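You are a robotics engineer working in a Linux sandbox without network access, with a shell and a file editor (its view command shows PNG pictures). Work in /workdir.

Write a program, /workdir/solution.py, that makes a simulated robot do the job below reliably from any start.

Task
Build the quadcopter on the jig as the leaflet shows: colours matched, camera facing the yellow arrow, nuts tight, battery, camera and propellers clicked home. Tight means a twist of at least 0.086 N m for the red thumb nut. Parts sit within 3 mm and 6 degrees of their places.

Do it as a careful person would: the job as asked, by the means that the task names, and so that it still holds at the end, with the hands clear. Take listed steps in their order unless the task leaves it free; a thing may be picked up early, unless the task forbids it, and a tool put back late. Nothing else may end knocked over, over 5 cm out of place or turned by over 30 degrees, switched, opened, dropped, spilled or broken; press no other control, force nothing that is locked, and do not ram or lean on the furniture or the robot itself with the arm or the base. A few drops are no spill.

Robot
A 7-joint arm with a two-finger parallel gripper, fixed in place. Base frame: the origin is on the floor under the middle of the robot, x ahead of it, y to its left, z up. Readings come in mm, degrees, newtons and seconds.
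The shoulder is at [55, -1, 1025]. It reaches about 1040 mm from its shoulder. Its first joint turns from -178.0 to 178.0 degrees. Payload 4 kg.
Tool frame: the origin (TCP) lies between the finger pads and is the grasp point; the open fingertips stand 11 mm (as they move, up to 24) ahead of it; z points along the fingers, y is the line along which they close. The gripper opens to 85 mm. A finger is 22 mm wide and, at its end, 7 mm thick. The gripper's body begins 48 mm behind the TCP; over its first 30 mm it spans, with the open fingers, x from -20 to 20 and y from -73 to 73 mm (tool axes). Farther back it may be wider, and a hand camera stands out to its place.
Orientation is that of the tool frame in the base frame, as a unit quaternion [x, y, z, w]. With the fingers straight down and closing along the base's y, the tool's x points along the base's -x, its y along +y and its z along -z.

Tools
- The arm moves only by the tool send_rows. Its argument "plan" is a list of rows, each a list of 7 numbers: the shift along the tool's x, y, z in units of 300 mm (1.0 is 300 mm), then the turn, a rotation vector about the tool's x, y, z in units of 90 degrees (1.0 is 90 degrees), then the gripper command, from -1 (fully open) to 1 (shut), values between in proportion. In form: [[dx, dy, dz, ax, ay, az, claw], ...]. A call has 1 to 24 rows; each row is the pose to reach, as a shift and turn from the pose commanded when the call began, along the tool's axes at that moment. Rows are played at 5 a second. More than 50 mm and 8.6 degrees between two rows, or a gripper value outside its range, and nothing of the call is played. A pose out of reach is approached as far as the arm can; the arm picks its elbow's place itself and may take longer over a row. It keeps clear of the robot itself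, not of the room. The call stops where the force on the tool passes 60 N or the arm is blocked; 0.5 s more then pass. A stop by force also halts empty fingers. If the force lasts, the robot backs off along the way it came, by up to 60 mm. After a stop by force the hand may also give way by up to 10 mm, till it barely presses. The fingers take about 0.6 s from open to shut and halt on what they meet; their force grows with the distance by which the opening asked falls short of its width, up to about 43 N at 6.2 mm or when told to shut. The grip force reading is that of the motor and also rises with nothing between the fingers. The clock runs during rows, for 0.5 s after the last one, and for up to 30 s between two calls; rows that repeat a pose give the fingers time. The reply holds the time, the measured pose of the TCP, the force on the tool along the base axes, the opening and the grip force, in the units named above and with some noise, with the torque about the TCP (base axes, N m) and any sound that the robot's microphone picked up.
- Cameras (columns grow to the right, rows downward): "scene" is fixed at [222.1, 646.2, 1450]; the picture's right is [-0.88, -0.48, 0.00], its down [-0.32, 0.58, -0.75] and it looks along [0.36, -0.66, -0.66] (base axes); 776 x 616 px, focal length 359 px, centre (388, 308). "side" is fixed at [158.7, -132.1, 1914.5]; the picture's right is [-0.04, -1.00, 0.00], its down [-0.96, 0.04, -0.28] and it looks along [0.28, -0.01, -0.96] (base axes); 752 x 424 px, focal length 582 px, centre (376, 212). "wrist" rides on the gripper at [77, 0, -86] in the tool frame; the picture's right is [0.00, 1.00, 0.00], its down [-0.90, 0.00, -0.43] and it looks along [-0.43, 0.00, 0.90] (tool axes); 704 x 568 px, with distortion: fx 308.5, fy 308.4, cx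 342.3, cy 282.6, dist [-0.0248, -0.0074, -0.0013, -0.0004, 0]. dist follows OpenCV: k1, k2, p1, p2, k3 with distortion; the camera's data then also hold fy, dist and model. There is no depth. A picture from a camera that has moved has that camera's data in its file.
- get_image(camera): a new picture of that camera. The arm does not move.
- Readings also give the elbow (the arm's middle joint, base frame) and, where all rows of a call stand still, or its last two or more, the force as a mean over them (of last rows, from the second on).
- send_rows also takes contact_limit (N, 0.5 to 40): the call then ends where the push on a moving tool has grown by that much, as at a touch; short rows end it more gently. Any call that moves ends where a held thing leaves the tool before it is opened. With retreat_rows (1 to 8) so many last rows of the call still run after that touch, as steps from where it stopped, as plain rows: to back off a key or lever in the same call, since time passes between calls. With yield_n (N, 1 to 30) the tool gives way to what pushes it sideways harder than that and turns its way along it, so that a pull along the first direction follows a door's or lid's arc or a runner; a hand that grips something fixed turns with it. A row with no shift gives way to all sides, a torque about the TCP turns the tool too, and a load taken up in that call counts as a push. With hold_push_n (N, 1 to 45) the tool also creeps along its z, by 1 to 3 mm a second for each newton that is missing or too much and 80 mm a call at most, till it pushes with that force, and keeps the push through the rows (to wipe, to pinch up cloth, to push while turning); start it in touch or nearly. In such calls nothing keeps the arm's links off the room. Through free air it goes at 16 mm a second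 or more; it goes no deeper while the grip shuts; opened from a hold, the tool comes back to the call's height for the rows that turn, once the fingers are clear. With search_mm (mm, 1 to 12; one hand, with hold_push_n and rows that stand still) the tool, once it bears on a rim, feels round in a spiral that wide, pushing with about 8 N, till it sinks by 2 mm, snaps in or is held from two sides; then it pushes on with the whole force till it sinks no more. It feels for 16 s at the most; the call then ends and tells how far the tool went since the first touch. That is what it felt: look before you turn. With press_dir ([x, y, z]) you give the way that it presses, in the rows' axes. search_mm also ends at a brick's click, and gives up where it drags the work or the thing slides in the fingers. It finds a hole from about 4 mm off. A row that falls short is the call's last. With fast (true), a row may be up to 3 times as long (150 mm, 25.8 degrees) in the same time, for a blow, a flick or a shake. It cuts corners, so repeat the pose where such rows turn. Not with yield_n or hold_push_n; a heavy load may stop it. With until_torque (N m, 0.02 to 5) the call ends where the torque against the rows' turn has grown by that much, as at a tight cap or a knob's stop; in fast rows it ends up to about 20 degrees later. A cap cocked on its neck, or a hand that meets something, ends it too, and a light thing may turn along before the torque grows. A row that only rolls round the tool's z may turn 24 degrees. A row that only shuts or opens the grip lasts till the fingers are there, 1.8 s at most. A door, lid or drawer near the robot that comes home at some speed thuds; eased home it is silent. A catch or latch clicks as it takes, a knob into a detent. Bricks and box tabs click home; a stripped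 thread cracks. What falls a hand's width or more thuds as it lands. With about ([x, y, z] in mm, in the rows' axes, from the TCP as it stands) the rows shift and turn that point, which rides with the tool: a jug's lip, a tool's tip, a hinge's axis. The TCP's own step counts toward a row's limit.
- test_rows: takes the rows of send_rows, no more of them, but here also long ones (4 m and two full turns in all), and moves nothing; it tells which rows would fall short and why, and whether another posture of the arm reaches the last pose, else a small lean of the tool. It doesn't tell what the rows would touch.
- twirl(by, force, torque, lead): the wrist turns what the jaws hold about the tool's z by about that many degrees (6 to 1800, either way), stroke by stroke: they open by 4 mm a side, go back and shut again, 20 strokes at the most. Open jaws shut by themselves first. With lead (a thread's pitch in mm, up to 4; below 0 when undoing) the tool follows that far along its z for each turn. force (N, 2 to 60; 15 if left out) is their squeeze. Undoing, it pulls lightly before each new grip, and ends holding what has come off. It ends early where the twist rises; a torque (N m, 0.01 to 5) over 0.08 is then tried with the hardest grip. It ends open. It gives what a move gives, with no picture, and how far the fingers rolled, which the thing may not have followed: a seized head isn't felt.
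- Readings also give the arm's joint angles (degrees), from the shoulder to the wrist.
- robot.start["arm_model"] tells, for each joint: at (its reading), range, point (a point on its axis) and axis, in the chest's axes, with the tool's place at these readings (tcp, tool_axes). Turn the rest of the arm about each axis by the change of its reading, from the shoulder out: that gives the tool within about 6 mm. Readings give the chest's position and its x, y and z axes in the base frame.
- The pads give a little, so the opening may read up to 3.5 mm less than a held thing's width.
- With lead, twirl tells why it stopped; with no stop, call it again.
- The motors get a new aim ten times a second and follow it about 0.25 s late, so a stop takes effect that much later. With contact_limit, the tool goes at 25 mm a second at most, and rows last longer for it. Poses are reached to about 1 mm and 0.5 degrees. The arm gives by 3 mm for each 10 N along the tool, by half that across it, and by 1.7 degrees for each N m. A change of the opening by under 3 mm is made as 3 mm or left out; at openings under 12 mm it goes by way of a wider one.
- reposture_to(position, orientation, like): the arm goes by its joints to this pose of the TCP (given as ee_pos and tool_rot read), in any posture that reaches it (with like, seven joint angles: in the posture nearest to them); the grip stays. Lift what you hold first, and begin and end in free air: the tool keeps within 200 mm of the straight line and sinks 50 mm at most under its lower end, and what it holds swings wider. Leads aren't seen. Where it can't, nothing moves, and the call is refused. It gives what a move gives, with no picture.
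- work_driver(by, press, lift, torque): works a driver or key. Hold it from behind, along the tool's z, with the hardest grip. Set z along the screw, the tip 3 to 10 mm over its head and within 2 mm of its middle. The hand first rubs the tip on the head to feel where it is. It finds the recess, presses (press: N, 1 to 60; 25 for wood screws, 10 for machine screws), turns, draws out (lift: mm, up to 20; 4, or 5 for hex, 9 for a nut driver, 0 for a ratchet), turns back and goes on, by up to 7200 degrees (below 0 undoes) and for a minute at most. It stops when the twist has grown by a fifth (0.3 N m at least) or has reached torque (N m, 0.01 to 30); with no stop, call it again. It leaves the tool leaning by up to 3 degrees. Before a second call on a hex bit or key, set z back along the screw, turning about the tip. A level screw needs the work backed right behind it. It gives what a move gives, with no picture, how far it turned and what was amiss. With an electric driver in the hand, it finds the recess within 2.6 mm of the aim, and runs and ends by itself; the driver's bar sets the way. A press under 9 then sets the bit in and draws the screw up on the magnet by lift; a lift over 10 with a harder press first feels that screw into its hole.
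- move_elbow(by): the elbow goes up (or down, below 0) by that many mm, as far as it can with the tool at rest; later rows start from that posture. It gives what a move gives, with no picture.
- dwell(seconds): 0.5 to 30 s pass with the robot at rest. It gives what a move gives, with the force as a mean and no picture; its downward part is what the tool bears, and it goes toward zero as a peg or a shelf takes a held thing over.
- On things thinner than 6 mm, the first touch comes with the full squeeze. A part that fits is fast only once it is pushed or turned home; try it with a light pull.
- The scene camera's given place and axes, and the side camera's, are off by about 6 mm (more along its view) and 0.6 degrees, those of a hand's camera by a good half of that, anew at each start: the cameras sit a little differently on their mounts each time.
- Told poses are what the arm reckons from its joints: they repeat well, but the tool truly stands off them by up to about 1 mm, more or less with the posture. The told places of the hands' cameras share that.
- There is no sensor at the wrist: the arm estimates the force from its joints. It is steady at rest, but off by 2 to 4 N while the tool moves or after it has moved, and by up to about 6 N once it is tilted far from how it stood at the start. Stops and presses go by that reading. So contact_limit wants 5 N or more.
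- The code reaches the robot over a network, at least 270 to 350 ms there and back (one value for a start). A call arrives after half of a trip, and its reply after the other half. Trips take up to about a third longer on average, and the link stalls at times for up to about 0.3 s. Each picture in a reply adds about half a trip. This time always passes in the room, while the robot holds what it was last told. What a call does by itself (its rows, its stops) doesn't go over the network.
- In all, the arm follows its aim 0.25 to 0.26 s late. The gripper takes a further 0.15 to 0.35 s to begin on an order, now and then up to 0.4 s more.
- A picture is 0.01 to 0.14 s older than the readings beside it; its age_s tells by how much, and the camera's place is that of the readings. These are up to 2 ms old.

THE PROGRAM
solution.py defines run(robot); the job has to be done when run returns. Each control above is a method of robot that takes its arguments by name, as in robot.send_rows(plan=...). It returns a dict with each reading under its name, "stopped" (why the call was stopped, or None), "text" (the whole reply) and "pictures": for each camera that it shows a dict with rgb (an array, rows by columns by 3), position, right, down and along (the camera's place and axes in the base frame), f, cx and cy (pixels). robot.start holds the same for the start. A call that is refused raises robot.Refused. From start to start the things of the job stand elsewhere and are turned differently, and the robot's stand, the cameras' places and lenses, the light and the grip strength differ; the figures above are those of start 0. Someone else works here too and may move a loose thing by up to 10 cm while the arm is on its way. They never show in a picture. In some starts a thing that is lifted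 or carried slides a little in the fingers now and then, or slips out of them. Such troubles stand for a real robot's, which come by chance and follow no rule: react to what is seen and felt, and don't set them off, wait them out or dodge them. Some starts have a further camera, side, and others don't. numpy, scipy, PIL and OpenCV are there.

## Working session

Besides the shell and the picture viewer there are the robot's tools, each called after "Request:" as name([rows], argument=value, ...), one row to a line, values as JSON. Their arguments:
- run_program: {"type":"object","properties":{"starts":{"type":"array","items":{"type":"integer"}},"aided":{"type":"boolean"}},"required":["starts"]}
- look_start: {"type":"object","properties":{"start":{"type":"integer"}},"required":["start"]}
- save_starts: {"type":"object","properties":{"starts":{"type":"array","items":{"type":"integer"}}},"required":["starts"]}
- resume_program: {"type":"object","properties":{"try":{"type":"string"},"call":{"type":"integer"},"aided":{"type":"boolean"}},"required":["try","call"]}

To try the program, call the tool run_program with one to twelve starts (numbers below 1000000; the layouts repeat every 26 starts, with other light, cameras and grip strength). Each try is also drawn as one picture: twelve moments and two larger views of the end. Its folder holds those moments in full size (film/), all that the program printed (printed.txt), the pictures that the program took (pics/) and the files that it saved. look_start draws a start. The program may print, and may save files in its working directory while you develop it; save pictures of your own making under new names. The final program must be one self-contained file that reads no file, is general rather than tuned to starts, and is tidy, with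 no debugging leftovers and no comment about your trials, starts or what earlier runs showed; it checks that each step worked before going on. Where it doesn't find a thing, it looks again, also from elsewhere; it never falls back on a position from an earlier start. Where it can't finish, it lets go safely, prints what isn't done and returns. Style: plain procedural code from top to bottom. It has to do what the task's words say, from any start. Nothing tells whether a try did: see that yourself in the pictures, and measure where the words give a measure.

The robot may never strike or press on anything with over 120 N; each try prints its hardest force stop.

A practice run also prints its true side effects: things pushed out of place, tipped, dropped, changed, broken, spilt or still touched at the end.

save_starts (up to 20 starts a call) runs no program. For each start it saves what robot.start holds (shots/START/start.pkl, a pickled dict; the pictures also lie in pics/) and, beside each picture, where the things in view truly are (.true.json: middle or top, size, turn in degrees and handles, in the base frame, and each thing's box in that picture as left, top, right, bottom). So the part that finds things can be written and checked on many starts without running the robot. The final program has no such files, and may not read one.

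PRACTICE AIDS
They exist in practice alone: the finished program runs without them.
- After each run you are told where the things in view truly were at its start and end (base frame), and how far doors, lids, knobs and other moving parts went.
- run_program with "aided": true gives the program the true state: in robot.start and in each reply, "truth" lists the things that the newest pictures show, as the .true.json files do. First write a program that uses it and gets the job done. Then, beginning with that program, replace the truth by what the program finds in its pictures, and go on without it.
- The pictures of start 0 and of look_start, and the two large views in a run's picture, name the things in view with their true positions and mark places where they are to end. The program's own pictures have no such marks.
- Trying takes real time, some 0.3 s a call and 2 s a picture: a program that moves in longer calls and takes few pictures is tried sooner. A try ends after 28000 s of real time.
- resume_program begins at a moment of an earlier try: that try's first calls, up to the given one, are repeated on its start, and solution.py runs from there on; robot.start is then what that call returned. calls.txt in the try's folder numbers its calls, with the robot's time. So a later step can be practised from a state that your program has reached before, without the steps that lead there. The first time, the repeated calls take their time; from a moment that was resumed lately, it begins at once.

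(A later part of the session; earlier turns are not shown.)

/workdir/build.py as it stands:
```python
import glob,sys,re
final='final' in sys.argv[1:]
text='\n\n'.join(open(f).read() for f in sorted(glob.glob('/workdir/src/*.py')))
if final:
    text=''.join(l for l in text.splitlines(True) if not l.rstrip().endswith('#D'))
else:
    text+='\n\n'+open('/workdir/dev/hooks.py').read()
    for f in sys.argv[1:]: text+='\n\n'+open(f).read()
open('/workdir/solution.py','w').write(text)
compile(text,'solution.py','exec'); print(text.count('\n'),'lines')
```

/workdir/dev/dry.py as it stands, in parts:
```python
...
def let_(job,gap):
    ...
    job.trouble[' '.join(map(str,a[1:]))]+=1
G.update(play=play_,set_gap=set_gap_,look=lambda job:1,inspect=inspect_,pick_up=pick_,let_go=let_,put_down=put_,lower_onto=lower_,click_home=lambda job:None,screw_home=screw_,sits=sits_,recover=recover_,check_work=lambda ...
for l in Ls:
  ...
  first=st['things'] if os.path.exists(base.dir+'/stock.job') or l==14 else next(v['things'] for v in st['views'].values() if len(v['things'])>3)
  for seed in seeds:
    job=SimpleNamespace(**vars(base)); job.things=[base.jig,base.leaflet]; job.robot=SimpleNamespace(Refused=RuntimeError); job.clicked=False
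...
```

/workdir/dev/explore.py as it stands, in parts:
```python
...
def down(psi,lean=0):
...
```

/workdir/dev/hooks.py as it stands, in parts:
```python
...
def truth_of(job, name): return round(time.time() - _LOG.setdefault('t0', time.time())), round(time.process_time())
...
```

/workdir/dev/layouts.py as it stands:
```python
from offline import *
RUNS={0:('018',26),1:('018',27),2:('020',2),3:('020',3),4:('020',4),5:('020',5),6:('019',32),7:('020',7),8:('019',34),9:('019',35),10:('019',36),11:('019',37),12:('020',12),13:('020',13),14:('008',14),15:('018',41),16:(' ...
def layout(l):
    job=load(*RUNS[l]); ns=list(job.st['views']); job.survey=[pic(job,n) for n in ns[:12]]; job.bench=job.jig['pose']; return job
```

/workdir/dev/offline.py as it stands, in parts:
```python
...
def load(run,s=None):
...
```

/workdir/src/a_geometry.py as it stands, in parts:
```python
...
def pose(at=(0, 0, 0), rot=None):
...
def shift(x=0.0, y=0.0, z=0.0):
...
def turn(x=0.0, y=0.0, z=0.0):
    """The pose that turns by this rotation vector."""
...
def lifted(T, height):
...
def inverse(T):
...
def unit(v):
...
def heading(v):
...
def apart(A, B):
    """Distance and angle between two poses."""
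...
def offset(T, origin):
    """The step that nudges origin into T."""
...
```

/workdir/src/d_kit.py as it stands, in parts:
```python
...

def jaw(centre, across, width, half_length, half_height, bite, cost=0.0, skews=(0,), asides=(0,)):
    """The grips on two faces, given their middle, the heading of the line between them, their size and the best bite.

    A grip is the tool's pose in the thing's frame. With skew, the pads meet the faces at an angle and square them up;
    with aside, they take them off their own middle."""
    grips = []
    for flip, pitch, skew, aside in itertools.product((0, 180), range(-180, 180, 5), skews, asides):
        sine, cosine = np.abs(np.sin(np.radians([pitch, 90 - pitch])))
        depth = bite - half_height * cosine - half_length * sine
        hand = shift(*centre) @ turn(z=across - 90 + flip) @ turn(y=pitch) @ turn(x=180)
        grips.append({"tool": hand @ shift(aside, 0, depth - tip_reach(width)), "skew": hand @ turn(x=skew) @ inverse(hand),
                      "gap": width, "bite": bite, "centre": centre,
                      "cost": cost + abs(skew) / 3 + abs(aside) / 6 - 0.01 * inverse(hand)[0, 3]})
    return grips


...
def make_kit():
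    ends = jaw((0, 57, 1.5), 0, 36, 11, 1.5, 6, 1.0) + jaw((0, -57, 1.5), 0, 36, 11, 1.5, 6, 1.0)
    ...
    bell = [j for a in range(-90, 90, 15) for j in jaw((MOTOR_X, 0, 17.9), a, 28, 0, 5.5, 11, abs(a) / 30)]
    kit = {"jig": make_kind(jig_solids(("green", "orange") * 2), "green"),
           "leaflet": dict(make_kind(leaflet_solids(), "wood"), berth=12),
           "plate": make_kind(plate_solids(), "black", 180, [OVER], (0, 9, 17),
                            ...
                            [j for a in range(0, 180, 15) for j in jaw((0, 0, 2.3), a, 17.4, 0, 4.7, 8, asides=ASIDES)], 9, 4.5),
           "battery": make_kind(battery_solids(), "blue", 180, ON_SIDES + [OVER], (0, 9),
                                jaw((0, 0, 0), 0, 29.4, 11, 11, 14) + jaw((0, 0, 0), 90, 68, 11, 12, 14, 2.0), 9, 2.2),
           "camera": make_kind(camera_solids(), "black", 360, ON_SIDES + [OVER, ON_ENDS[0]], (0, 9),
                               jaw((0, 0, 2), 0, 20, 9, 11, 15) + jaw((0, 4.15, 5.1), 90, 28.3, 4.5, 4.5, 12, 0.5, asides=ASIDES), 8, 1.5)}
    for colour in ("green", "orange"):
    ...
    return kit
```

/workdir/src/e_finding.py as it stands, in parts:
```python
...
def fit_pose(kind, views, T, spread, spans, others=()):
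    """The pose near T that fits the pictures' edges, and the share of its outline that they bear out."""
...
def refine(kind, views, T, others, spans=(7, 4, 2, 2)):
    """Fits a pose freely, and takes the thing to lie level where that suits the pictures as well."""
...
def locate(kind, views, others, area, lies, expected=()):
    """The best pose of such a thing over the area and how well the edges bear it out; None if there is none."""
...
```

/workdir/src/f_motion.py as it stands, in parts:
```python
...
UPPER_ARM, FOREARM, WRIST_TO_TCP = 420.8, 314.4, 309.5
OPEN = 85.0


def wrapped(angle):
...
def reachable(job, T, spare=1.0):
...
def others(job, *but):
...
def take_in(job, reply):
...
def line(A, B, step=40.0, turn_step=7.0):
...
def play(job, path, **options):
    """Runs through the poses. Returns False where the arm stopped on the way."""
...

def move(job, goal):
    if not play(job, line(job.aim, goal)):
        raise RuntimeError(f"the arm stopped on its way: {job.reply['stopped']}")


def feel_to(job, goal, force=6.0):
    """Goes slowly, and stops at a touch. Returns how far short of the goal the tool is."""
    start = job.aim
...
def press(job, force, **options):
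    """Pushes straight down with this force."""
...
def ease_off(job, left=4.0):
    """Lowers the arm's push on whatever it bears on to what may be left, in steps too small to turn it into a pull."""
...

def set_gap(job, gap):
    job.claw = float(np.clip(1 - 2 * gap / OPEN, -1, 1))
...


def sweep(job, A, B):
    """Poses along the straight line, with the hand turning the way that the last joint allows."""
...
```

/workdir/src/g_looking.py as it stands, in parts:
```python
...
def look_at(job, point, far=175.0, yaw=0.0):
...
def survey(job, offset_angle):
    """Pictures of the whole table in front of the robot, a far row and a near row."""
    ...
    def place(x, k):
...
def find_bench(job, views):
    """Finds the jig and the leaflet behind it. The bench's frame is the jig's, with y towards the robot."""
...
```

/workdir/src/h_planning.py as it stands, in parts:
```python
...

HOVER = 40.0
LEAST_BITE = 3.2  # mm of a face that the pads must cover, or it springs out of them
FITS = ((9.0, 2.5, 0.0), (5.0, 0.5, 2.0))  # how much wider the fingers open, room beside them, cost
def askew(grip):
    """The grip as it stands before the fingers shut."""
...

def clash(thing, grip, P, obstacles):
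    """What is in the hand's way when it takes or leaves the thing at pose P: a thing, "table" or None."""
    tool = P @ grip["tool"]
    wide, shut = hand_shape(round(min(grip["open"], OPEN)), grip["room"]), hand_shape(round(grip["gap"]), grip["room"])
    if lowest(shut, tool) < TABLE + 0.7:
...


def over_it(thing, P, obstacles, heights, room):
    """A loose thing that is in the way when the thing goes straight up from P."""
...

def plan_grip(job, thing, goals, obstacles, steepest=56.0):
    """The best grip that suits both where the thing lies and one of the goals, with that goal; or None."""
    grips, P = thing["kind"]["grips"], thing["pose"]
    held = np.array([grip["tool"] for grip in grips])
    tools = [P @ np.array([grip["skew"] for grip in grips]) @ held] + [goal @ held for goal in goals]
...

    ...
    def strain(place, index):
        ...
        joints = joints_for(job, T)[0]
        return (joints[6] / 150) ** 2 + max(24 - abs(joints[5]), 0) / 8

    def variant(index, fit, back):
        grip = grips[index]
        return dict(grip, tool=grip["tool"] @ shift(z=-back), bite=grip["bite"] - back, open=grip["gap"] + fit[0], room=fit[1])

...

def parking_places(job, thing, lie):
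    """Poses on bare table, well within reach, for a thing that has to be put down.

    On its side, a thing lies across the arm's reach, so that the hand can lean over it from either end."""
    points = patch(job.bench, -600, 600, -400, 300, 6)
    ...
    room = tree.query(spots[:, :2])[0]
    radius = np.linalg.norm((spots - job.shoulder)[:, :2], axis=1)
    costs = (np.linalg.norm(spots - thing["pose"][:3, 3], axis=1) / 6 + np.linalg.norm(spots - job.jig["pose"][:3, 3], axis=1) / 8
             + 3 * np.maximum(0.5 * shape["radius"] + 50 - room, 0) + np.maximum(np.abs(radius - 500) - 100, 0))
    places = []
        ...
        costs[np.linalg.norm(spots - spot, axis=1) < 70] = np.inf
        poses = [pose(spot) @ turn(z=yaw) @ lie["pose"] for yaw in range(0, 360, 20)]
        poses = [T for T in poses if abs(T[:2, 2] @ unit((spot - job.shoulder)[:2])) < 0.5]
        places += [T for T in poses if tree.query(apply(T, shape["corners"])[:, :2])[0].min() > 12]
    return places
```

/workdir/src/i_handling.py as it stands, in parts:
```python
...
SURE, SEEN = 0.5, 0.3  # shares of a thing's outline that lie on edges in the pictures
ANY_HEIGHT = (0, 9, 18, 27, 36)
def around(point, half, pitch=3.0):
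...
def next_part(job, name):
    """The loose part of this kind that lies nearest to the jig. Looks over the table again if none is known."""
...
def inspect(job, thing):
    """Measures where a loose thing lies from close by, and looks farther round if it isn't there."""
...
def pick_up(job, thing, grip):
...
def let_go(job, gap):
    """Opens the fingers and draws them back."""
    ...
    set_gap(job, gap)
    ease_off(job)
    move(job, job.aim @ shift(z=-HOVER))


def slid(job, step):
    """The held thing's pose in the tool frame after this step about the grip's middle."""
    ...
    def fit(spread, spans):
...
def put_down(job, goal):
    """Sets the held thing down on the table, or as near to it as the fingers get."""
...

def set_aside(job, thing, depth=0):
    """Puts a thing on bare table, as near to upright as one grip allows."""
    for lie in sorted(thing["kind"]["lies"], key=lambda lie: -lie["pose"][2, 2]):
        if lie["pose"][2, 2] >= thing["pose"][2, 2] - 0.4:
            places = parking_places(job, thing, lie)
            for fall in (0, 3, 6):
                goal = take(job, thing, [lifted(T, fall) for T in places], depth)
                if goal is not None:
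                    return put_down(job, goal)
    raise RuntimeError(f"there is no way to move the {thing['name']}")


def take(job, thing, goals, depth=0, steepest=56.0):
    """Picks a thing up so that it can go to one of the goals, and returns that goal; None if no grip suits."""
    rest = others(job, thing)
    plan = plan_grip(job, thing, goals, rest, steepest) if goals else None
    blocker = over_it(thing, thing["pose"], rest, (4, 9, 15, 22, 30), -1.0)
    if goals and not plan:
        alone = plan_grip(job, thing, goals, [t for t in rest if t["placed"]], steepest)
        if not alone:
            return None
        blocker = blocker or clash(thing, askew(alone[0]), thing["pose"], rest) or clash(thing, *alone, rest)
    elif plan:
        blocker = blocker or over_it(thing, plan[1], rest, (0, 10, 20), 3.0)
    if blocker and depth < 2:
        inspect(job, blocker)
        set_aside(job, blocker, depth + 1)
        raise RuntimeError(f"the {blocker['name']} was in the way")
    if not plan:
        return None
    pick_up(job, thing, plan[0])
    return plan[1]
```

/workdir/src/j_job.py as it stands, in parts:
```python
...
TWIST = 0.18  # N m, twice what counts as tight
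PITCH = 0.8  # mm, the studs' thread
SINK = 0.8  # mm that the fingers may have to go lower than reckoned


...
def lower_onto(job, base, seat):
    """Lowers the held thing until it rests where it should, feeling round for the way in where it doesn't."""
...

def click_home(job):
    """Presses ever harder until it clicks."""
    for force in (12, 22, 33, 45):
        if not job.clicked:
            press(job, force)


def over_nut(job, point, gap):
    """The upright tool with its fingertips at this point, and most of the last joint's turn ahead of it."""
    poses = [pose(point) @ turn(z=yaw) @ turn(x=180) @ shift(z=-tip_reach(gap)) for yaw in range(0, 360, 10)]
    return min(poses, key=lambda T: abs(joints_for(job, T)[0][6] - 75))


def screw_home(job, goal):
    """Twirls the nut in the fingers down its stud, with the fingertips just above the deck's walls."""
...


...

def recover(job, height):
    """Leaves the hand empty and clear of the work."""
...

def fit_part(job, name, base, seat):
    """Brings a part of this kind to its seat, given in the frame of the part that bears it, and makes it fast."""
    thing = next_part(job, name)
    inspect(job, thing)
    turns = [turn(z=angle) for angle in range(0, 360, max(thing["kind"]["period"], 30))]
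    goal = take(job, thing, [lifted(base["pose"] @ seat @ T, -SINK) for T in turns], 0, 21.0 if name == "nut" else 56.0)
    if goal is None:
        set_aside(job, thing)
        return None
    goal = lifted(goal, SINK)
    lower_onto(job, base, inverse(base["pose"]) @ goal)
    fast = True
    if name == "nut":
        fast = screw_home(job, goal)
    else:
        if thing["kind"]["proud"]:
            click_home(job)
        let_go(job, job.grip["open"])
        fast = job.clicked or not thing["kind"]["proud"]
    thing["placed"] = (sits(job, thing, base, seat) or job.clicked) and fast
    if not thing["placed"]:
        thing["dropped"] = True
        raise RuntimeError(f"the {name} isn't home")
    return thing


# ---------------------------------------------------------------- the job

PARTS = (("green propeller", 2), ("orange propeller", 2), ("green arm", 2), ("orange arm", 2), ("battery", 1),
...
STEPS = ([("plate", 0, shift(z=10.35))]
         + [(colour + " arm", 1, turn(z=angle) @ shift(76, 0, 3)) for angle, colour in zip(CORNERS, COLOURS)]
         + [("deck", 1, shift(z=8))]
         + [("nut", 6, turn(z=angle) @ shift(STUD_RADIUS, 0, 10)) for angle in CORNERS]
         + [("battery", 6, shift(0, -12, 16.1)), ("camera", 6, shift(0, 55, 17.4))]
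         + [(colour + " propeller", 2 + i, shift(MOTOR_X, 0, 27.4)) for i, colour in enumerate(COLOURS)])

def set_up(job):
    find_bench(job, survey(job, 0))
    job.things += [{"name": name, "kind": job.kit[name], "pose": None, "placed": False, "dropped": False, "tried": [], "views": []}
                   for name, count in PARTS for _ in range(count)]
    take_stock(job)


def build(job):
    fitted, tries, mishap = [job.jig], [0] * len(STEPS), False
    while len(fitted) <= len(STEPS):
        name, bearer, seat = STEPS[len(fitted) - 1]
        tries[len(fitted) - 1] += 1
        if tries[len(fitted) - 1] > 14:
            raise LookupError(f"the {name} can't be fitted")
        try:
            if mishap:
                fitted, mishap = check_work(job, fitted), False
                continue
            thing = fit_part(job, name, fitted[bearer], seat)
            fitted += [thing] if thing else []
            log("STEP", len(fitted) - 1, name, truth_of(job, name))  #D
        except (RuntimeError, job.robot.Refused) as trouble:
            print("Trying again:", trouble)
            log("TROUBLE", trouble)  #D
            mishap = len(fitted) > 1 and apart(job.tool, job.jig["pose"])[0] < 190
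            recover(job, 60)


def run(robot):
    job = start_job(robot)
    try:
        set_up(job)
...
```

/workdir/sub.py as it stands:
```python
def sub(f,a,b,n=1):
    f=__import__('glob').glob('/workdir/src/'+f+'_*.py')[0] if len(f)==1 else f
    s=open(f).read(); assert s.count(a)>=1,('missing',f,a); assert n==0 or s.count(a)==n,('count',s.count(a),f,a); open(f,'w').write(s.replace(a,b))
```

```bash
cd /workdir && python dev/lg.py 019 35 553 590 | cut -c1-230 | sed -E 's/ q \[[^]]*\]//'
```

```text
. 553 set_gap<pick_up<take 1629.0 [839.8 40.5 786.8] F [0.6 -0.1 0.4] gap 12.5 50.2
553 grip green propeller -0.5 12.5 14.1 [0.4 0.7 -0.3 0.0 0.0 -0.2]
pic 554
554 hold green propeller 0.6 [0.7 0.1 0. -0. -0. 1.2 ]
. 555 feel_to<pick_up 1631.3 [839.2 39.7 799.9] F [0.3 0.0 -1.0] gap 12.5 49.6
. 556 move<pick_up 1633.1 [839.4 40.9 817.9] F [0.2 -1.4 -1.3] gap 12.5 49.4
. 557 travel<line_up 1636.4 [648.5 258.8 838.6] F [-0.9 0.1 -2.3] gap 12.5 50.4
pic 558
558 in hand green propeller 0.94 [0. -0. -0. 0. -0. -0.]
558 in hand green propeller 0.94 [-0. 0. 0.04 0. -0.17 -0.14]
558 in hand green propeller 0.94 [-0.01 0. 0.05 0. -0.18 -0.15]
558 base jig 0.93 [2.03 -0.56 -0. -0. 0. 0. ]
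. 559 move<lower_onto 1638.2 [651.3 258.9 831.6] F [-1.6 0.0 -1.7] gap 12.5 49.5
. 560 feel_to<lower_onto 1639.8 [651.3 259.0 826.0] F [-1.4 -0.6 -0.8] gap 12.5 49.9 stopped in row 4: touch
560 lowered green propeller [0.4 0.5 12.6 0.0 0.0 0.0]
. 561 press<lower_onto<fit_part 1649.4 [647.6 259.1 814.5] F [-0.4 -0.8 -0.1] gap 12.5 49.8 stopped in row 10: it sank and bears again or is held from two sides; the
561 searched green propeller [-3.2 0.6 1.1 0.5 0.2 -0.4]
. 562 press<click_home<fit_part 1652.3 [648.2 259.0 814.3] F [-4.5 -2.8 12.1] gap 12.5 50.1
. 563 press<click_home<fit_part 1655.1 [648.5 258.4 812.9] F [-7.6 -4.4 21.3] gap 12.5 49.4 {'heard': 'snap'}
. 564 ease_off<let_go<fit_part 1656.6 [648.7 258.4 812.9] F [-5.5 -3.2 15.9] gap 12.5 49.6
. 565 ease_off<let_go<fit_part 1658.0 [648.7 258.4 812.9] F [-4.2 -2.8 13.3] gap 12.5 49.9
. 566 ease_off<let_go<fit_part 1659.4 [648.7 258.4 812.9] F [-3.4 -2.2 10.3] gap 12.5 50.2
. 567 set_gap<let_go<fit_part 1661.1 [648.5 258.4 812.8] F [-0.3 -0.3 -0.8] gap 23.0 0.1
. 568 move<let_go 1662.1 [640.7 257.9 844.0] F [0.3 0.9 -1.7] gap 23.0 0.1
568 TROUBLE the arm stopped on its way: None
. 569 recover<build 1663.2 [641.0 258.2 844.3] F [0.4 0.7 -1.0] gap 23.0 0.2
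. 570 set_gap<look_at<check_work 1664.9 [641.0 258.2 844.3] F [0.4 0.7 -1.1] gap 85.0 0.0
. 571 travel<look_from 1667.3 [526.9 193.2 885.2] F [2.3 1.4 -1.0] gap 85.0 0.0
pic 572
. 573 travel<look_from 1669.7 [473.9 290.1 884.7] F [0.3 -0.4 -1.5] gap 85.0 0.1
pic 574
574 follow plate 0.6 [1.2 0.5 -0.1]
574 follow green arm 0.8 [2.2 0.5 -0.1]
574 follow orange arm 0.5 [1.7 0.7 -0.0]
574 follow green arm 0.6 [0.1 0.7 0.0]
574 follow orange arm 0.7 [1.0 0.3 0.3]
574 follow deck 0.3 [1.2 0.0 0.6]
574 check deck 0.3 0.3 [1.2 0.0 -0.2 0.0 0. 0.7]
574 follow nut 0.6 [0.5 0.3 0. ]
574 follow nut 0.6 [0.4 0.6 0. ]
574 follow nut 0.7 [0.9 0.7 0.0]
574 follow nut 0.7 [0.3 0.6 0. ]
574 follow battery 0.6 [-0.2 0.7 0.1]
574 follow camera 0.7 [0.1 0.6 -0.0]
574 follow green propeller 0.8 [0.6 -0.7 0.1]
574 follow orange propeller 0.7 [1.4 1.6 0.2]
. 575 set_gap<look_at<inspect 1672.4 [474.0 290.1 885.7] F [0.4 -0.4 -1.1] gap 85.0 0.3
. 576 travel<look_from 1674.4 [481.9 182.9 895.7] F [-1.0 0.8 -1.1] gap 85.0 0.1
pic 577
. 578 travel<look_from 1676.8 [513.0 77.2 895.1] F [-0.1 1.9 -1.7] gap 85.0 0.1
pic 579
579 inspect orange propeller 0.81 ([-1.17 -0.77 0. ]) [534.79 138.85 794.28]) [-0. -0. 1.]))
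579 plan orange propeller 0.6 1488 ((0 0 0) 2.5 0 0 0 6.1) 0.0) 90)
. 580 travel<pick_up 1681.4 [535.2 138.9 856.4] F [-1.3 0.0 -0.4] gap 85.0 0.1
pic 581
581 hover orange propeller 0.87 [0.11 0.5 -0.77 1.57 -1.4 -0.01] [0.15 0.01 -0. 0. 0. 0.06]
. 582 set_gap<pick_up<take 1683.7 [535.2 138.9 856.4] F [-1.4 0.0 -0.6] gap 23.8 0.1
. 583 move<pick_up 1685.5 [534.2 137.1 852.5] F [-0.5 0.7 -0.3] gap 23.8 0.0
. 584 feel_to<pick_up 1688.5 [534.8 139.1 814.6] F [-0.6 1.2 -1.0] gap 23.8 0.0
. 585 set_gap<pick_up<take 1689.9 [534.5 139.0 814.9] F [-1.8 0.9 -1.3] gap 12.5 49.8
585 grip orange propeller -0.6 12.5 14.1 [-0.0 0.2 -0.3 0.0 -0.0 -0.1]
pic 586
586 hold orange propeller 0.8 [0.1 0.0 0. -0. 0. 0.1]
. 587 feel_to<pick_up 1692.1 [534.8 139.5 827.7] F [0.2 3.1 -5.9] gap 12.5 49.9
. 588 move<pick_up 1693.1 [534.5 138.0 844.5] F [-0.4 2.2 -5.0] gap 12.5 49.8
. 589 travel<line_up 1694.5 [536.3 139.1 837.6] F [-0.3 1.1 -1.4] gap 12.5 49.7
pic 590
590 in hand orange propeller 0.81 [0. -0. 0. -0. -0. -0.]
590 in hand orange propeller 1.0 [-0.32 0.01 0.41 -0.01 -4.46 -0.2 ]
590 in hand orange propeller 0.99 [-0.33 0.01 0.4 -0.01 -4.45 -0.2 ]
590 TROUBLE the orange propeller has slid in the fingers
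```

```bash
cd /workdir && for s in 32 34 42 48 51 37; do echo == $s; python dev/lg.py 019 $s 'TROUBLE' | grep -v 'no way to move'; done; python dev/lg.py 019 32 'TROUBLE|grip green prop|plan green prop|hover green prop'; python dev/lg.py 019 51 'TROUBLE no grip|grip green arm|plan green arm|hover green arm'; python dev/lg.py 019 34 'TROUBLE|hold .* 0\.[0-3] '
```

```text
== 32
491 TROUBLE no grip on the green propeller
== 34
141 TROUBLE the green arm has slid in the fingers
195 TROUBLE the orange arm slipped out of the fingers
564 TROUBLE the part doesn't sit in the fingers as it should
== 42
62 TROUBLE the plate slipped out of the fingers
369 TROUBLE the battery has moved
== 48
== 51
133 TROUBLE no grip on the green arm
== 37
247 TROUBLE the nut has moved
421 plan green propeller 0.4 1496 ((0 0 0) 2.5 0 0 0 6.1) 0.0) 90)
424 hover green propeller 0.89 [0.1 0.12 -0.29 -0. -0. 0.01] [0.19 0.29 0. 0. 0. -0.08]
428 grip green propeller -0.9 12.0 14.1 [-0.8 -0.5 -0.4 -0. -0. 0.0]
483 plan green propeller 9.2 1425 ((0 0 0) 0.5 16 0 16 4.0) 0.0) 90)
485 hover green propeller 0.83 [-0.05 0.29 0.64 0. 0. -0.01] [-0.07 0.15 0. -0. 0. 0.01]
489 grip green propeller -0.5 0.0 14.1 [-0.1 -0.3 1.1 0.1 0.0 -0.0]
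491 TROUBLE no grip on the green propeller
497 plan green propeller 15.5 1443 ((0 0 0) 2.5 21 5 20 5.2) -0.0) 90)
499 hover green propeller 0.77 [-0.04 0.1 -1.16 -0. -0. 0.11] [-0.22 -0.03 0. -0. 0. 0.02]
503 grip green propeller -0.7 13.2 14.1 [0.3 0.1 0.7 -0.0 -0.0 -0.0]
74 plan green arm 0.3 1496 ((44.0 0 17.9) 2.5 0 0 0 11.0) 0.0) -180)
77 hover green arm 0.73 [-0.05 0.12 -0.77 0. 0. -0.06] [-0.13 0.09 0. -0. 0. 0.09]
81 grip green arm -0.5 28.1 28 [0.1 0.0 -0.4 0.0 0.1 -0.1]
125 plan green arm 0.8 1493 ((44.0 0 17.9) 2.5 0 0 0 11.0) 0.0) -180)
127 hover green arm 0.93 [-0.1 -0.1 0.2 -0. 0. -0.01] [-0.13 -0.16 0. -0. -0. -0.01]
131 grip green arm -0.2 0.0 28 [0.0 0.0 -0.3 0.1 -0.0 0.1]
133 TROUBLE no grip on the green arm
146 plan green arm 1.1 1491 ((44.0 0 17.9) 2.5 5 5 0 11.0) 0.0) -180)
148 hover green arm 0.97 [-0.09 -0.08 -0.14 0. 0. 0.05] [-0.09 -0.11 -0. -0. -0. 0.08]
152 grip green arm 0.1 28.1 28 [0.4 0.4 0.3 0.1 0.0 0.2]
58 hold plate 0.8 [-0.0 0.1 -0. -0. -0.0 0.0]
83 hold green arm 0.9 [0.0 0.0 -0. -0. 0. 0.1]
108 hold orange arm 0.9 [0.0 0.0 0. -0.0 0. 0.0]
134 hold green arm 0.9 [-0.1 0.0 -0. -0. 0. 0.0]
141 TROUBLE the green arm has slid in the fingers
166 hold green arm 0.9 [-0.0 0.0 0. -0.0 0. 0.1]
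195 TROUBLE the orange arm slipped out of the fingers
209 hold orange arm 0.9 [-0.0 0.0 -0. -0. -0. 0.1]
235 hold deck 0.6 [-0.2 0.0 0. -0. -0. 0.1]
260 hold nut 0.7 [-0.2 0.0 -0. 0. 0. 0. ]
297 hold nut 0.7 [-0.0 0.0 0. 0. -0. -0. ]
334 hold nut 0.8 [0.0 0.0 0. 0. -0. 0. ]
370 hold nut 0.8 [-0.0 0.0 0. 0. -0. 0. ]
494 hold orange propeller 0.3 [0.2 0.0 -0. -0. 0. 0.5]
528 hold green propeller 0.6 [0.8 0.0 0. -0. -0. 0.4]
562 hold orange propeller 0.0 [0.0 0. -0. -0. 0. 0.0]
. 563 set_gap<let_go<note_hold 1647.4 [851.6 72.1 787.0] F [0.9 -1.4 0.1] gap 22.9 0.0 q [8 74 12 27 -10 64 -54]
564 TROUBLE the part doesn't sit in the fingers as it should
578 hold orange propeller 0.6 [0.1 0.0 -0. 0. -0. 1.8]
```

```bash
cd /workdir && python - <<'E'
from sub import sub
# ---- kit
sub('d','''def jaw(centre, across, width, half_length, half_height, bite, cost=0.0, skews=(0,), asides=(0,)):''','''def jaw(centre, across, width, half_length, half_height, bite, cost=0.0, skews=(0,), asides=(0,), frame=UPRIGHT):''')
sub('d','''hand = shift(*centre) @ turn(z=across''','''hand = shift(*centre) @ frame @ turn(z=across''')
sub('d','''"gap": width, "bite": bite, "centre": centre,''','''"gap": width, "slack": 0.0, "flat": half_length > 0, "bite": bite, "centre": centre,''')
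sub('d','''    kit = {"jig"''','''    cell = jaw((0, 0, 0), 0, 29.4, 11, 11, 14) + jaw((0, 0, 0), 90, 68, 11, 12, 14, 2.0) + jaw((0, 0, 0), 0, 26, 11, 12, 14, frame=ON_SIDES[0])
    case = (jaw((0, 0, 2), 0, 20, 9, 11, 15) + jaw((0, 4.15, 5.1), 90, 28.3, 4.5, 4.5, 12, 0.5, asides=ASIDES)
            + jaw((0, 0, 0), 0, 28.8, 9, 9, 14, frame=ON_SIDES[0]))
    kit = {"jig"''')
sub('d','''ON_SIDES + [OVER], (0, 9),
                                jaw((0, 0, 0), 0, 29.4, 11, 11, 14) + jaw((0, 0, 0), 90, 68, 11, 12, 14, 2.0), 9, 2.2),''','''ON_SIDES + [OVER], (0, 9), cell, 9, 2.2),''')
sub('d','''ON_ENDS[0]], (0, 9),
                               jaw((0, 0, 2), 0, 20, 9, 11, 15) + jaw((0, 4.15, 5.1), 90, 28.3, 4.5, 4.5, 12, 0.5, asides=ASIDES), 8, 1.5)}''','''ON_ENDS[0]], (0, 9), case, 8, 1.5)}''')
# ---- planning
sub('h','''def clash(thing''','''def slanted(thing):
    """Grips on flat faces with the hand turned about the vertical, so that the thing swings round as the fingers shut."""
    up, grips = thing["pose"][2, :3], []
    for grip, angle in itertools.product(thing["kind"]["grips"], (-30, -20, -10, 10, 20, 30)):
        if grip["flat"] and grip["tool"][:3, 2] @ up < -0.5:
            pivot, slant = pose(grip["centre"]), np.radians(abs(angle))
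            grips.append(dict(grip, skew=pivot @ turn(*angle * up) @ inverse(pivot), cost=grip["cost"] + abs(angle) / 6,
                              slack=(grip["gap"] + 22 * np.sin(slant)) / np.cos(slant) - grip["gap"]))
    return grips


def clash(thing''')
sub('h','''def plan_grip(job, thing, goals, obstacles, steepest=56.0):''','''def plan_grip(job, thing, grips, goals, obstacles, steepest):''')
sub('h','''    grips, P = thing["kind"]["grips"], thing["pose"]
    held = np''','''    P, held = thing["pose"], np''')
sub('h','''max(24 - abs(joints[5]), 0) / 8''','''max(24 - joints[5], 0) / 8''')
sub('h','''open=grip["gap"] + fit[0], room=fit[1])''','''room=fit[1],
                    open=min(grip["gap"] + grip["slack"] + fit[0], OPEN))''')
sub('h','''round(min(grip["open"], OPEN))''','''round(grip["open"])''')
sub('h','''def parking_places(job, thing, lie):
    """Poses on bare table, well within reach, for a thing that has to be put down.

    On its side, a thing lies across the arm's reach, so that the hand can lean over it from either end."""''','''def handy(job, T):
    """Whether a thing at this pose stands upright, or lies so that the hand can lean over it from either end."""
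    ends = [pose(T[:3, 3]) @ turn(z=heading(T[:3, 2]) + end) @ turn(y=-45) @ turn(x=180) for end in (0, 180)]
    return abs(T[2, 2]) > 0.5 or all(reachable(job, lifted(U, 15), 1.3) for U in ends)


def parking_places(job, thing, lie):
    """Poses on bare table, well within reach, for a thing that has to be put down."""''')
sub('h','''np.maximum(np.abs(radius - 500) - 100, 0))''','''3 * np.maximum(np.abs(radius - 545) - slack, 0))''')
sub('h','''    radius = np.linalg.norm((spots - job.shoulder)[:, :2], axis=1)
''','''    radius = np.linalg.norm((spots - job.shoulder)[:, :2], axis=1)
    slack = 110 if lie["pose"][2, 2] > 0.5 else 45
''')
sub('h','''        poses = [T for T in poses if abs(T[:2, 2] @ unit((spot - job.shoulder)[:2])) < 0.5]
        places += [T for T in poses if tree''','''        places += [T for T in poses if handy(job, T) and tree''')
sub('h','range(0, 360, 20)]','range(0, 360, 15)]')
# ---- handling
s=open('src/i_handling.py').read()
a=s.index('def set_aside(')
s=s[:a]+'''def set_aside(job, thing, depth=0):
    """Puts a thing on bare table, as near to upright as one grip allows."""
    lies = [lie for lie in thing["kind"]["lies"] if lie["pose"][2, 2] >= thing["pose"][2, 2] - 0.4]
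    places = [parking_places(job, thing, lie) for lie in sorted(lies, key=lambda lie: -lie["pose"][2, 2])]
    for grips, goals, fall in itertools.product((thing["kind"]["grips"], slanted(thing)), places, (0, 3, 6)):
        goal = take(job, thing, grips, [lifted(T, fall) for T in goals], depth) if grips and goals else None
        if goal is not None:
            return put_down(job, goal)
    raise RuntimeError(f"there is no way to move the {thing['name']}")


def take(job, thing, grips, goals, depth=0, steepest=56.0):
    """Picks a thing up so that it can go to one of the goals, and returns that goal; None if no grip suits."""
    rest = others(job, thing)
    plan = plan_grip(job, thing, grips, goals, rest, steepest)
    blocker = over_it(thing, thing["pose"], rest, (4, 9, 15, 22, 30), -1.0)
    if plan:
        blocker = blocker or over_it(thing, plan[1], rest, (0, 10, 20), 3.0)
    else:
        alone = plan_grip(job, thing, grips, goals, [t for t in rest if t["placed"]], steepest)
        if not alone:
            return None
        blocker = blocker or clash(thing, askew(alone[0]), thing["pose"], rest) or clash(thing, *alone, rest)
    if blocker and depth < 2:
        inspect(job, blocker)
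        set_aside(job, blocker, depth + 1)
        raise RuntimeError(f"the {blocker['name']} was in the way")
    if not plan:
        return None
    pick_up(job, thing, plan[0])
    return plan[1]
'''
open('src/i_handling.py','w').write(s)
sub('i','''    ease_off(job)
    move(job, job.aim @ shift(z=-HOVER))


def slid''','''    draw_back(job)


def slid''')
sub('f','''def set_gap(job''','''def draw_back(job):
    """Takes the fingers out along the tool. Some of a push may still be in the commanded pose, so the aim is taken anew."""
    ease_off(job)
    play(job, line(job.aim, job.aim @ shift(z=-HOVER)))
    job.aim = job.tool


def set_gap(job''')
sub('h','HOVER = 40.0\n','')
sub('f','OPEN = 85.0\n','OPEN = 85.0\nHOVER = 40.0\n')
sub('f','''def move(job, goal):
    if not play(job, line(job.aim, goal)):
        raise RuntimeError(f"the arm stopped on its way: {job.reply['stopped']}")''','''def move(job, goal):
    for _ in range(2):
        if play(job, line(job.aim, goal)):
            return
        if job.reply["stopped"]:
            break
    raise RuntimeError(f"the arm stopped on its way: {job.reply['stopped']}")''')
# ---- job
s=open('src/j_job.py').read()
a=s.index('def click_home('); b=s.index('def over_nut(')
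s=s[:a]+'''def click_home(job):
    """Presses the held thing ever harder until it clicks, and lets go. Returns whether it is home."""
    for force in (12, 22, 33, 45):
        if not job.clicked:
            press(job, force)
    let_go(job, job.grip["open"])
    return job.clicked


'''+s[b:]
a=s.index('def screw_home('); b=s.index('def recover(')
s=s[:a]+'''def twirl(job, point, by):
    """One spell of twirling. Returns how far the fingers rolled, and whether the twist stopped them."""
    play(job, sweep(job, job.aim, over_nut(job, point, 17, 75 * np.sign(by))))
    reply = take_in(job, job.robot.twirl(by=by, force=15, torque=TWIST if by > 0 else 3 * TWIST, lead=np.sign(by) * PITCH / 2))
    job.aim, job.claw = job.tool, 1 - 2 * job.gap / OPEN
    return abs(reply["fingers rolled"]), "twist" in (reply["stopped"] or "")


def screw_home(job, goal):
    """Twirls the held nut down its stud, with the fingertips just above the deck's walls. Returns whether it is tight.

    A nut that binds early or never is undone again, so that it can be lifted off."""
    point = np.r_[(job.tool @ job.in_hand)[:2, 3], goal[2, 3] + 3.8]
    ease_off(job)
    job.held["pose"], job.held = goal, None
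    set_gap(job, 28)
    turned, twist = 0.0, False
    while not twist and turned < 2 * THREAD:
        rolled, twist = twirl(job, point, 720)
        turned += max(rolled, 360 * (not twist))
    log("twirled", turned, twist)  #D
    tight = twist and turned > 0.65 * THREAD
    for _ in range(0 if tight else int(min(turned, THREAD) / 720 + 1.5)):
        twirl(job, point, -720)
        set_gap(job, 28)
    draw_back(job)
    return tight


def in_views(job, views):
    """The step from where things are held to stand to where these pictures show them, as told by the jig."""
    T, support = fit_pose(job.jig["kind"], views, job.jig["pose"], (1, 1, 0.02, 0.005, 0.005, 0.05), (6, 4, 2, 2), others(job, job.jig))
    log("jig", support, offset(T, job.jig["pose"])[[0, 1, 5]])  #D
    return T @ inverse(job.jig["pose"]) if support > SEEN + 0.1 else UPRIGHT


def follow(job, thing, views, error):
    """Notes how a fitted part stands within its play."""
    T, support = fit_pose(thing["kind"], views, error @ thing["pose"], (1, 1, 0.02, 0.005, 0.005, 0.5), (6, 4, 2, 2), others(job, thing))
    log("follow", thing["name"], support, offset(inverse(error) @ T, thing["pose"])[[0, 1, 5]])  #D
    if support > SEEN + 0.1:
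        thing["pose"] = inverse(error) @ T
    return support


def is_off(thing, T, place):
    off = offset(T, place)
    return np.linalg.norm(off[:3]) > 2.8 or np.linalg.norm(off[3:5]) > 4 or (abs(off[5]) > 5 and thing["name"] != "nut")


def sits(job, thing, base, seat):
    """Looks whether a part is in its place, and notes how it and its bearer stand."""
    views = look_at(job, thing["pose"][:3, 3])
    error = in_views(job, views)
    if base is not job.jig:
        follow(job, base, views, error)
    thing["pose"] = base["pose"] @ seat
    follow(job, thing, views, error)
    T, support = refine(thing["kind"], views, error @ thing["pose"], others(job, thing))
    log("seated", thing["name"], support, offset(T, error @ base["pose"] @ seat))  #D
    return support > SEEN and not is_off(thing, T, error @ base["pose"] @ seat)


def check_work(job):
    """After a mishap over the unscrewed frame: takes a part that is clearly elsewhere, and all later ones, for loose again."""
    views = look_at(job, job.jig["pose"][:3, 3], 230)
    error = in_views(job, views)
    for index, part in enumerate(job.fitted[1:], 1):
        support = follow(job, dict(part), views, error)
        if support < SURE:
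            T, elsewhere = locate(dict(part["kind"], heights=ANY_HEIGHT), views, others(job, part), around(part["pose"][:3, 3], 60),
                                  part["kind"]["lies"][:1], [part["pose"]])
            log("check", part["name"], support, elsewhere, T is not None and offset(T, part["pose"]))  #D
            if elsewhere > max(support + 0.2, SURE) and is_off(part, T, error @ part["pose"]):
                part["pose"] = T
                for thing in job.fitted[index:]:
                    thing["placed"], thing["dropped"] = False, True
                del job.fitted[index:]
                return


'''+s[b:]
a=s.index('def fit_part('); b=s.index('# ---------------------------------------------------------------- the job')
s=s[:a]+'''def fit_part(job, name, base, seat):
    """Brings a part of this kind to its seat, given in the frame of the part that bears it, and makes it fast."""
    if "propeller" in name:
        views = look_at(job, (base["pose"] @ seat)[:3, 3])
        follow(job, base, views, in_views(job, views))
    thing = next_part(job, name)
    kind = thing["kind"]
    inspect(job, thing)
    goals = [lifted(base["pose"] @ seat @ turn(z=angle), -SINK) for angle in range(0, 360, max(kind["period"], 30))]
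    goal = take(job, thing, kind["grips"], goals, 0, 21.0 if name == "nut" else 56.0)
    if goal is None:
        return set_aside(job, thing)
    goal = lifted(goal, SINK)
    lower_onto(job, base, inverse(base["pose"]) @ goal)
    if kind["proud"]:
        home = screw_home(job, goal) if name == "nut" else click_home(job)
    else:
        let_go(job, job.grip["open"])
        home = sits(job, thing, base, seat)
    thing["placed"], thing["dropped"] = home, not home
    if not home:
        raise RuntimeError(f"the {name} isn't home")
    job.fitted.append(thing)
    if kind["proud"] and not sits(job, thing, base, seat):
        print(f"The {name} is fast, but the pictures don't bear out its place.")


'''+s[b:]
a=s.index('def build(job)'); b=s.index('def run(robot)')
s=s[:a]+'''def build(job):
    job.fitted, tries, mishap = [job.jig], [0] * len(STEPS), False
    while len(job.fitted) <= len(STEPS):
        step = len(job.fitted) - 1
        name, bearer, seat = STEPS[step]
        tries[step] += 1
        if tries[step] > 14:
            raise LookupError(f"the {name} can't be fitted")
        try:
            if mishap:
                mishap = False
                check_work(job)
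            else:
                fit_part(job, name, job.fitted[bearer], seat)
                log("STEP", len(job.fitted) - 1, name, truth_of(job, name))  #D
        except (RuntimeError, job.robot.Refused) as trouble:
            print("Trying again:", trouble)
            log("TROUBLE", trouble)  #D
            unscrewed = all(thing["name"] != "nut" for thing in job.fitted)
            mishap = step > 0 and unscrewed and apart(job.tool, job.jig["pose"])[0] < 190
            recover(job, 60)


'''+s[b:]
open('src/j_job.py','w').write(s)
sub('j','''def over_nut(job, point, gap):
    """The upright tool with its fingertips at this point, and most of the last joint's turn ahead of it."""''','''def over_nut(job, point, gap, roll):
    """The upright tool with its fingertips at this point, and the last joint near this angle."""''')
sub('j','[0][6] - 75))','[0][6] - roll))')
sub('j','''PITCH = 0.8  # mm, the studs' thread
''','''PITCH = 0.8  # mm, the studs' thread
THREAD = 2160  # degrees that a nut turns on its way down
''')
sub('j','''def set_up(job):
    find_bench(job, survey(job, 0))
''','''def set_up(job):
    for offset_angle in (0, 12, -6):
        try:
            find_bench(job, survey(job, offset_angle))
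            break
        except (RuntimeError, job.robot.Refused) as trouble:
            print("Looking again:", trouble)
            job.jig = None
    else:
        raise LookupError("the jig and its leaflet aren't to be seen")
''')
sub('dev/dry.py','click_home=lambda job:None','click_home=lambda job:let_(job,job.grip["open"]) or True,in_views=lambda *a:UPRIGHT,follow=lambda *a:1')
sub('dev/dry.py','check_work=lambda job,f:f','check_work=lambda job:0')
sub('dev/dry.py',"    first=","    first=") if 0 else None
E
python - <<'E'
import sys; sys.path.insert(0,'/workdir/dev')
import pickle
print([(n,None if P is None else P[:3,3].round()) for n,P in pickle.load(open('/workdir/dev/things_14.pkl','rb'))][:4])
E
sed -i "s/^  for seed in seeds:/  if l==14: first=[(n,P,0) for n,P in pickle.load(open('dev\/things_14.pkl','rb'))]\n  for seed in seeds:/" dev/dry.py
(python dev/dry.py plain [0] $(seq 0 12) > /tmp/a.txt 2>&1 & python dev/dry.py plain [0] $(seq 13 25) > /tmp/b.txt 2>&1; wait); cat /tmp/a.txt /tmp/b.txt | cut -c1-220
```

```text
[('jig', array([392., 330., 749.])), ('leaflet', array([586., 527., 740.])), ('green propeller', array([677.,  90., 761.])), ('green propeller', array([597., -65., 762.]))]
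0 0 ok 28s can 30 leaf 16 bend -36 aside ['nut', 'nut'] 
1 0 ok 23s can 30 leaf 14 bend 16 aside ['camera'] 
2 0 ok 31s can 30 leaf 30 bend 12 aside ['nut', 'nut', 'camera'] 
3 0 ok 27s can 30 leaf 24 bend 7 aside ['nut', 'camera'] {'the nut was in the way': 1}
4 0 ok 36s can 30 leaf 18 bend -29 aside [] 
5 0 ok 29s can 30 leaf 25 bend 7 aside ['camera'] 
6 0 ok 12s can 30 leaf 16 bend 12 aside [] 
7 0 ok 18s can 30 leaf 30 bend 12 aside ['camera'] 
8 0 ok 24s can 30 leaf 19 bend 3 aside [] 
9 0 ok 27s can 30 leaf 18 bend 11 aside ['camera'] 
10 0 ok 38s can 30 leaf 14 bend 12 aside ['camera'] 
11 0 ok 20s can 30 leaf 13 bend 16 aside ['battery', 'camera'] 
12 0 ok 35s can 30 leaf 20 bend 10 aside ['nut'] {'the nut was in the way': 1}
13 0 ok 24s can 30 leaf 30 bend 10 aside ['deck', 'nut'] {'the deck was in the way': 1}
14 0 ok 28s can 30 leaf 30 bend 15 aside ['camera'] 
15 0 ok 34s can 30 leaf 18 bend -46 aside ['nut', 'nut', 'nut'] {'the nut was in the way': 1, 'unwind': 1}
16 0 ok 26s can 30 leaf 14 bend 20 aside ['nut', 'camera'] {'the nut was in the way': 1}
17 0 ok 22s can 30 leaf 14 bend -26 aside [] 
18 0 ok 25s can 30 leaf 19 bend 14 aside ['nut', 'camera'] {'the nut was in the way': 1}
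19 0 ok 26s can 30 leaf 26 bend -14 aside [] 
20 0 ok 26s can 30 leaf 30 bend 18 aside ['nut', 'camera'] {'the nut was in the way': 1}
21 0 ok 40s can 30 leaf 15 bend 12 aside ['nut', 'nut', 'nut', 'camera', 'camera'] {'the nut was in the way': 1}
22 0 ok 20s can 30 leaf 13 bend 16 aside [] 
23 0 ok 47s can 30 leaf 29 bend 10 aside ['nut', 'camera'] {'the nut was in the way': 1}
24 0 ok 32s can 30 leaf 16 bend 12 aside ['nut', 'nut'] 
25 0 ok 29s can 30 leaf 13 bend 9 aside ['camera'] 
```

```bash
cd /workdir
python build.py && cp solution.py dev/solution_023.py && python -m pyflakes solution.py 2>&1 | head; nohup sh -c 'python dev/dry.py moved [1,2] > /tmp/moved.txt 2>&1; python dev/dry.py dropped [3] > /tmp/dropped.txt 2>&1' >/dev/null 2>&1 &
```

```text
1712 lines
python3.13: No module named pyflakes
```

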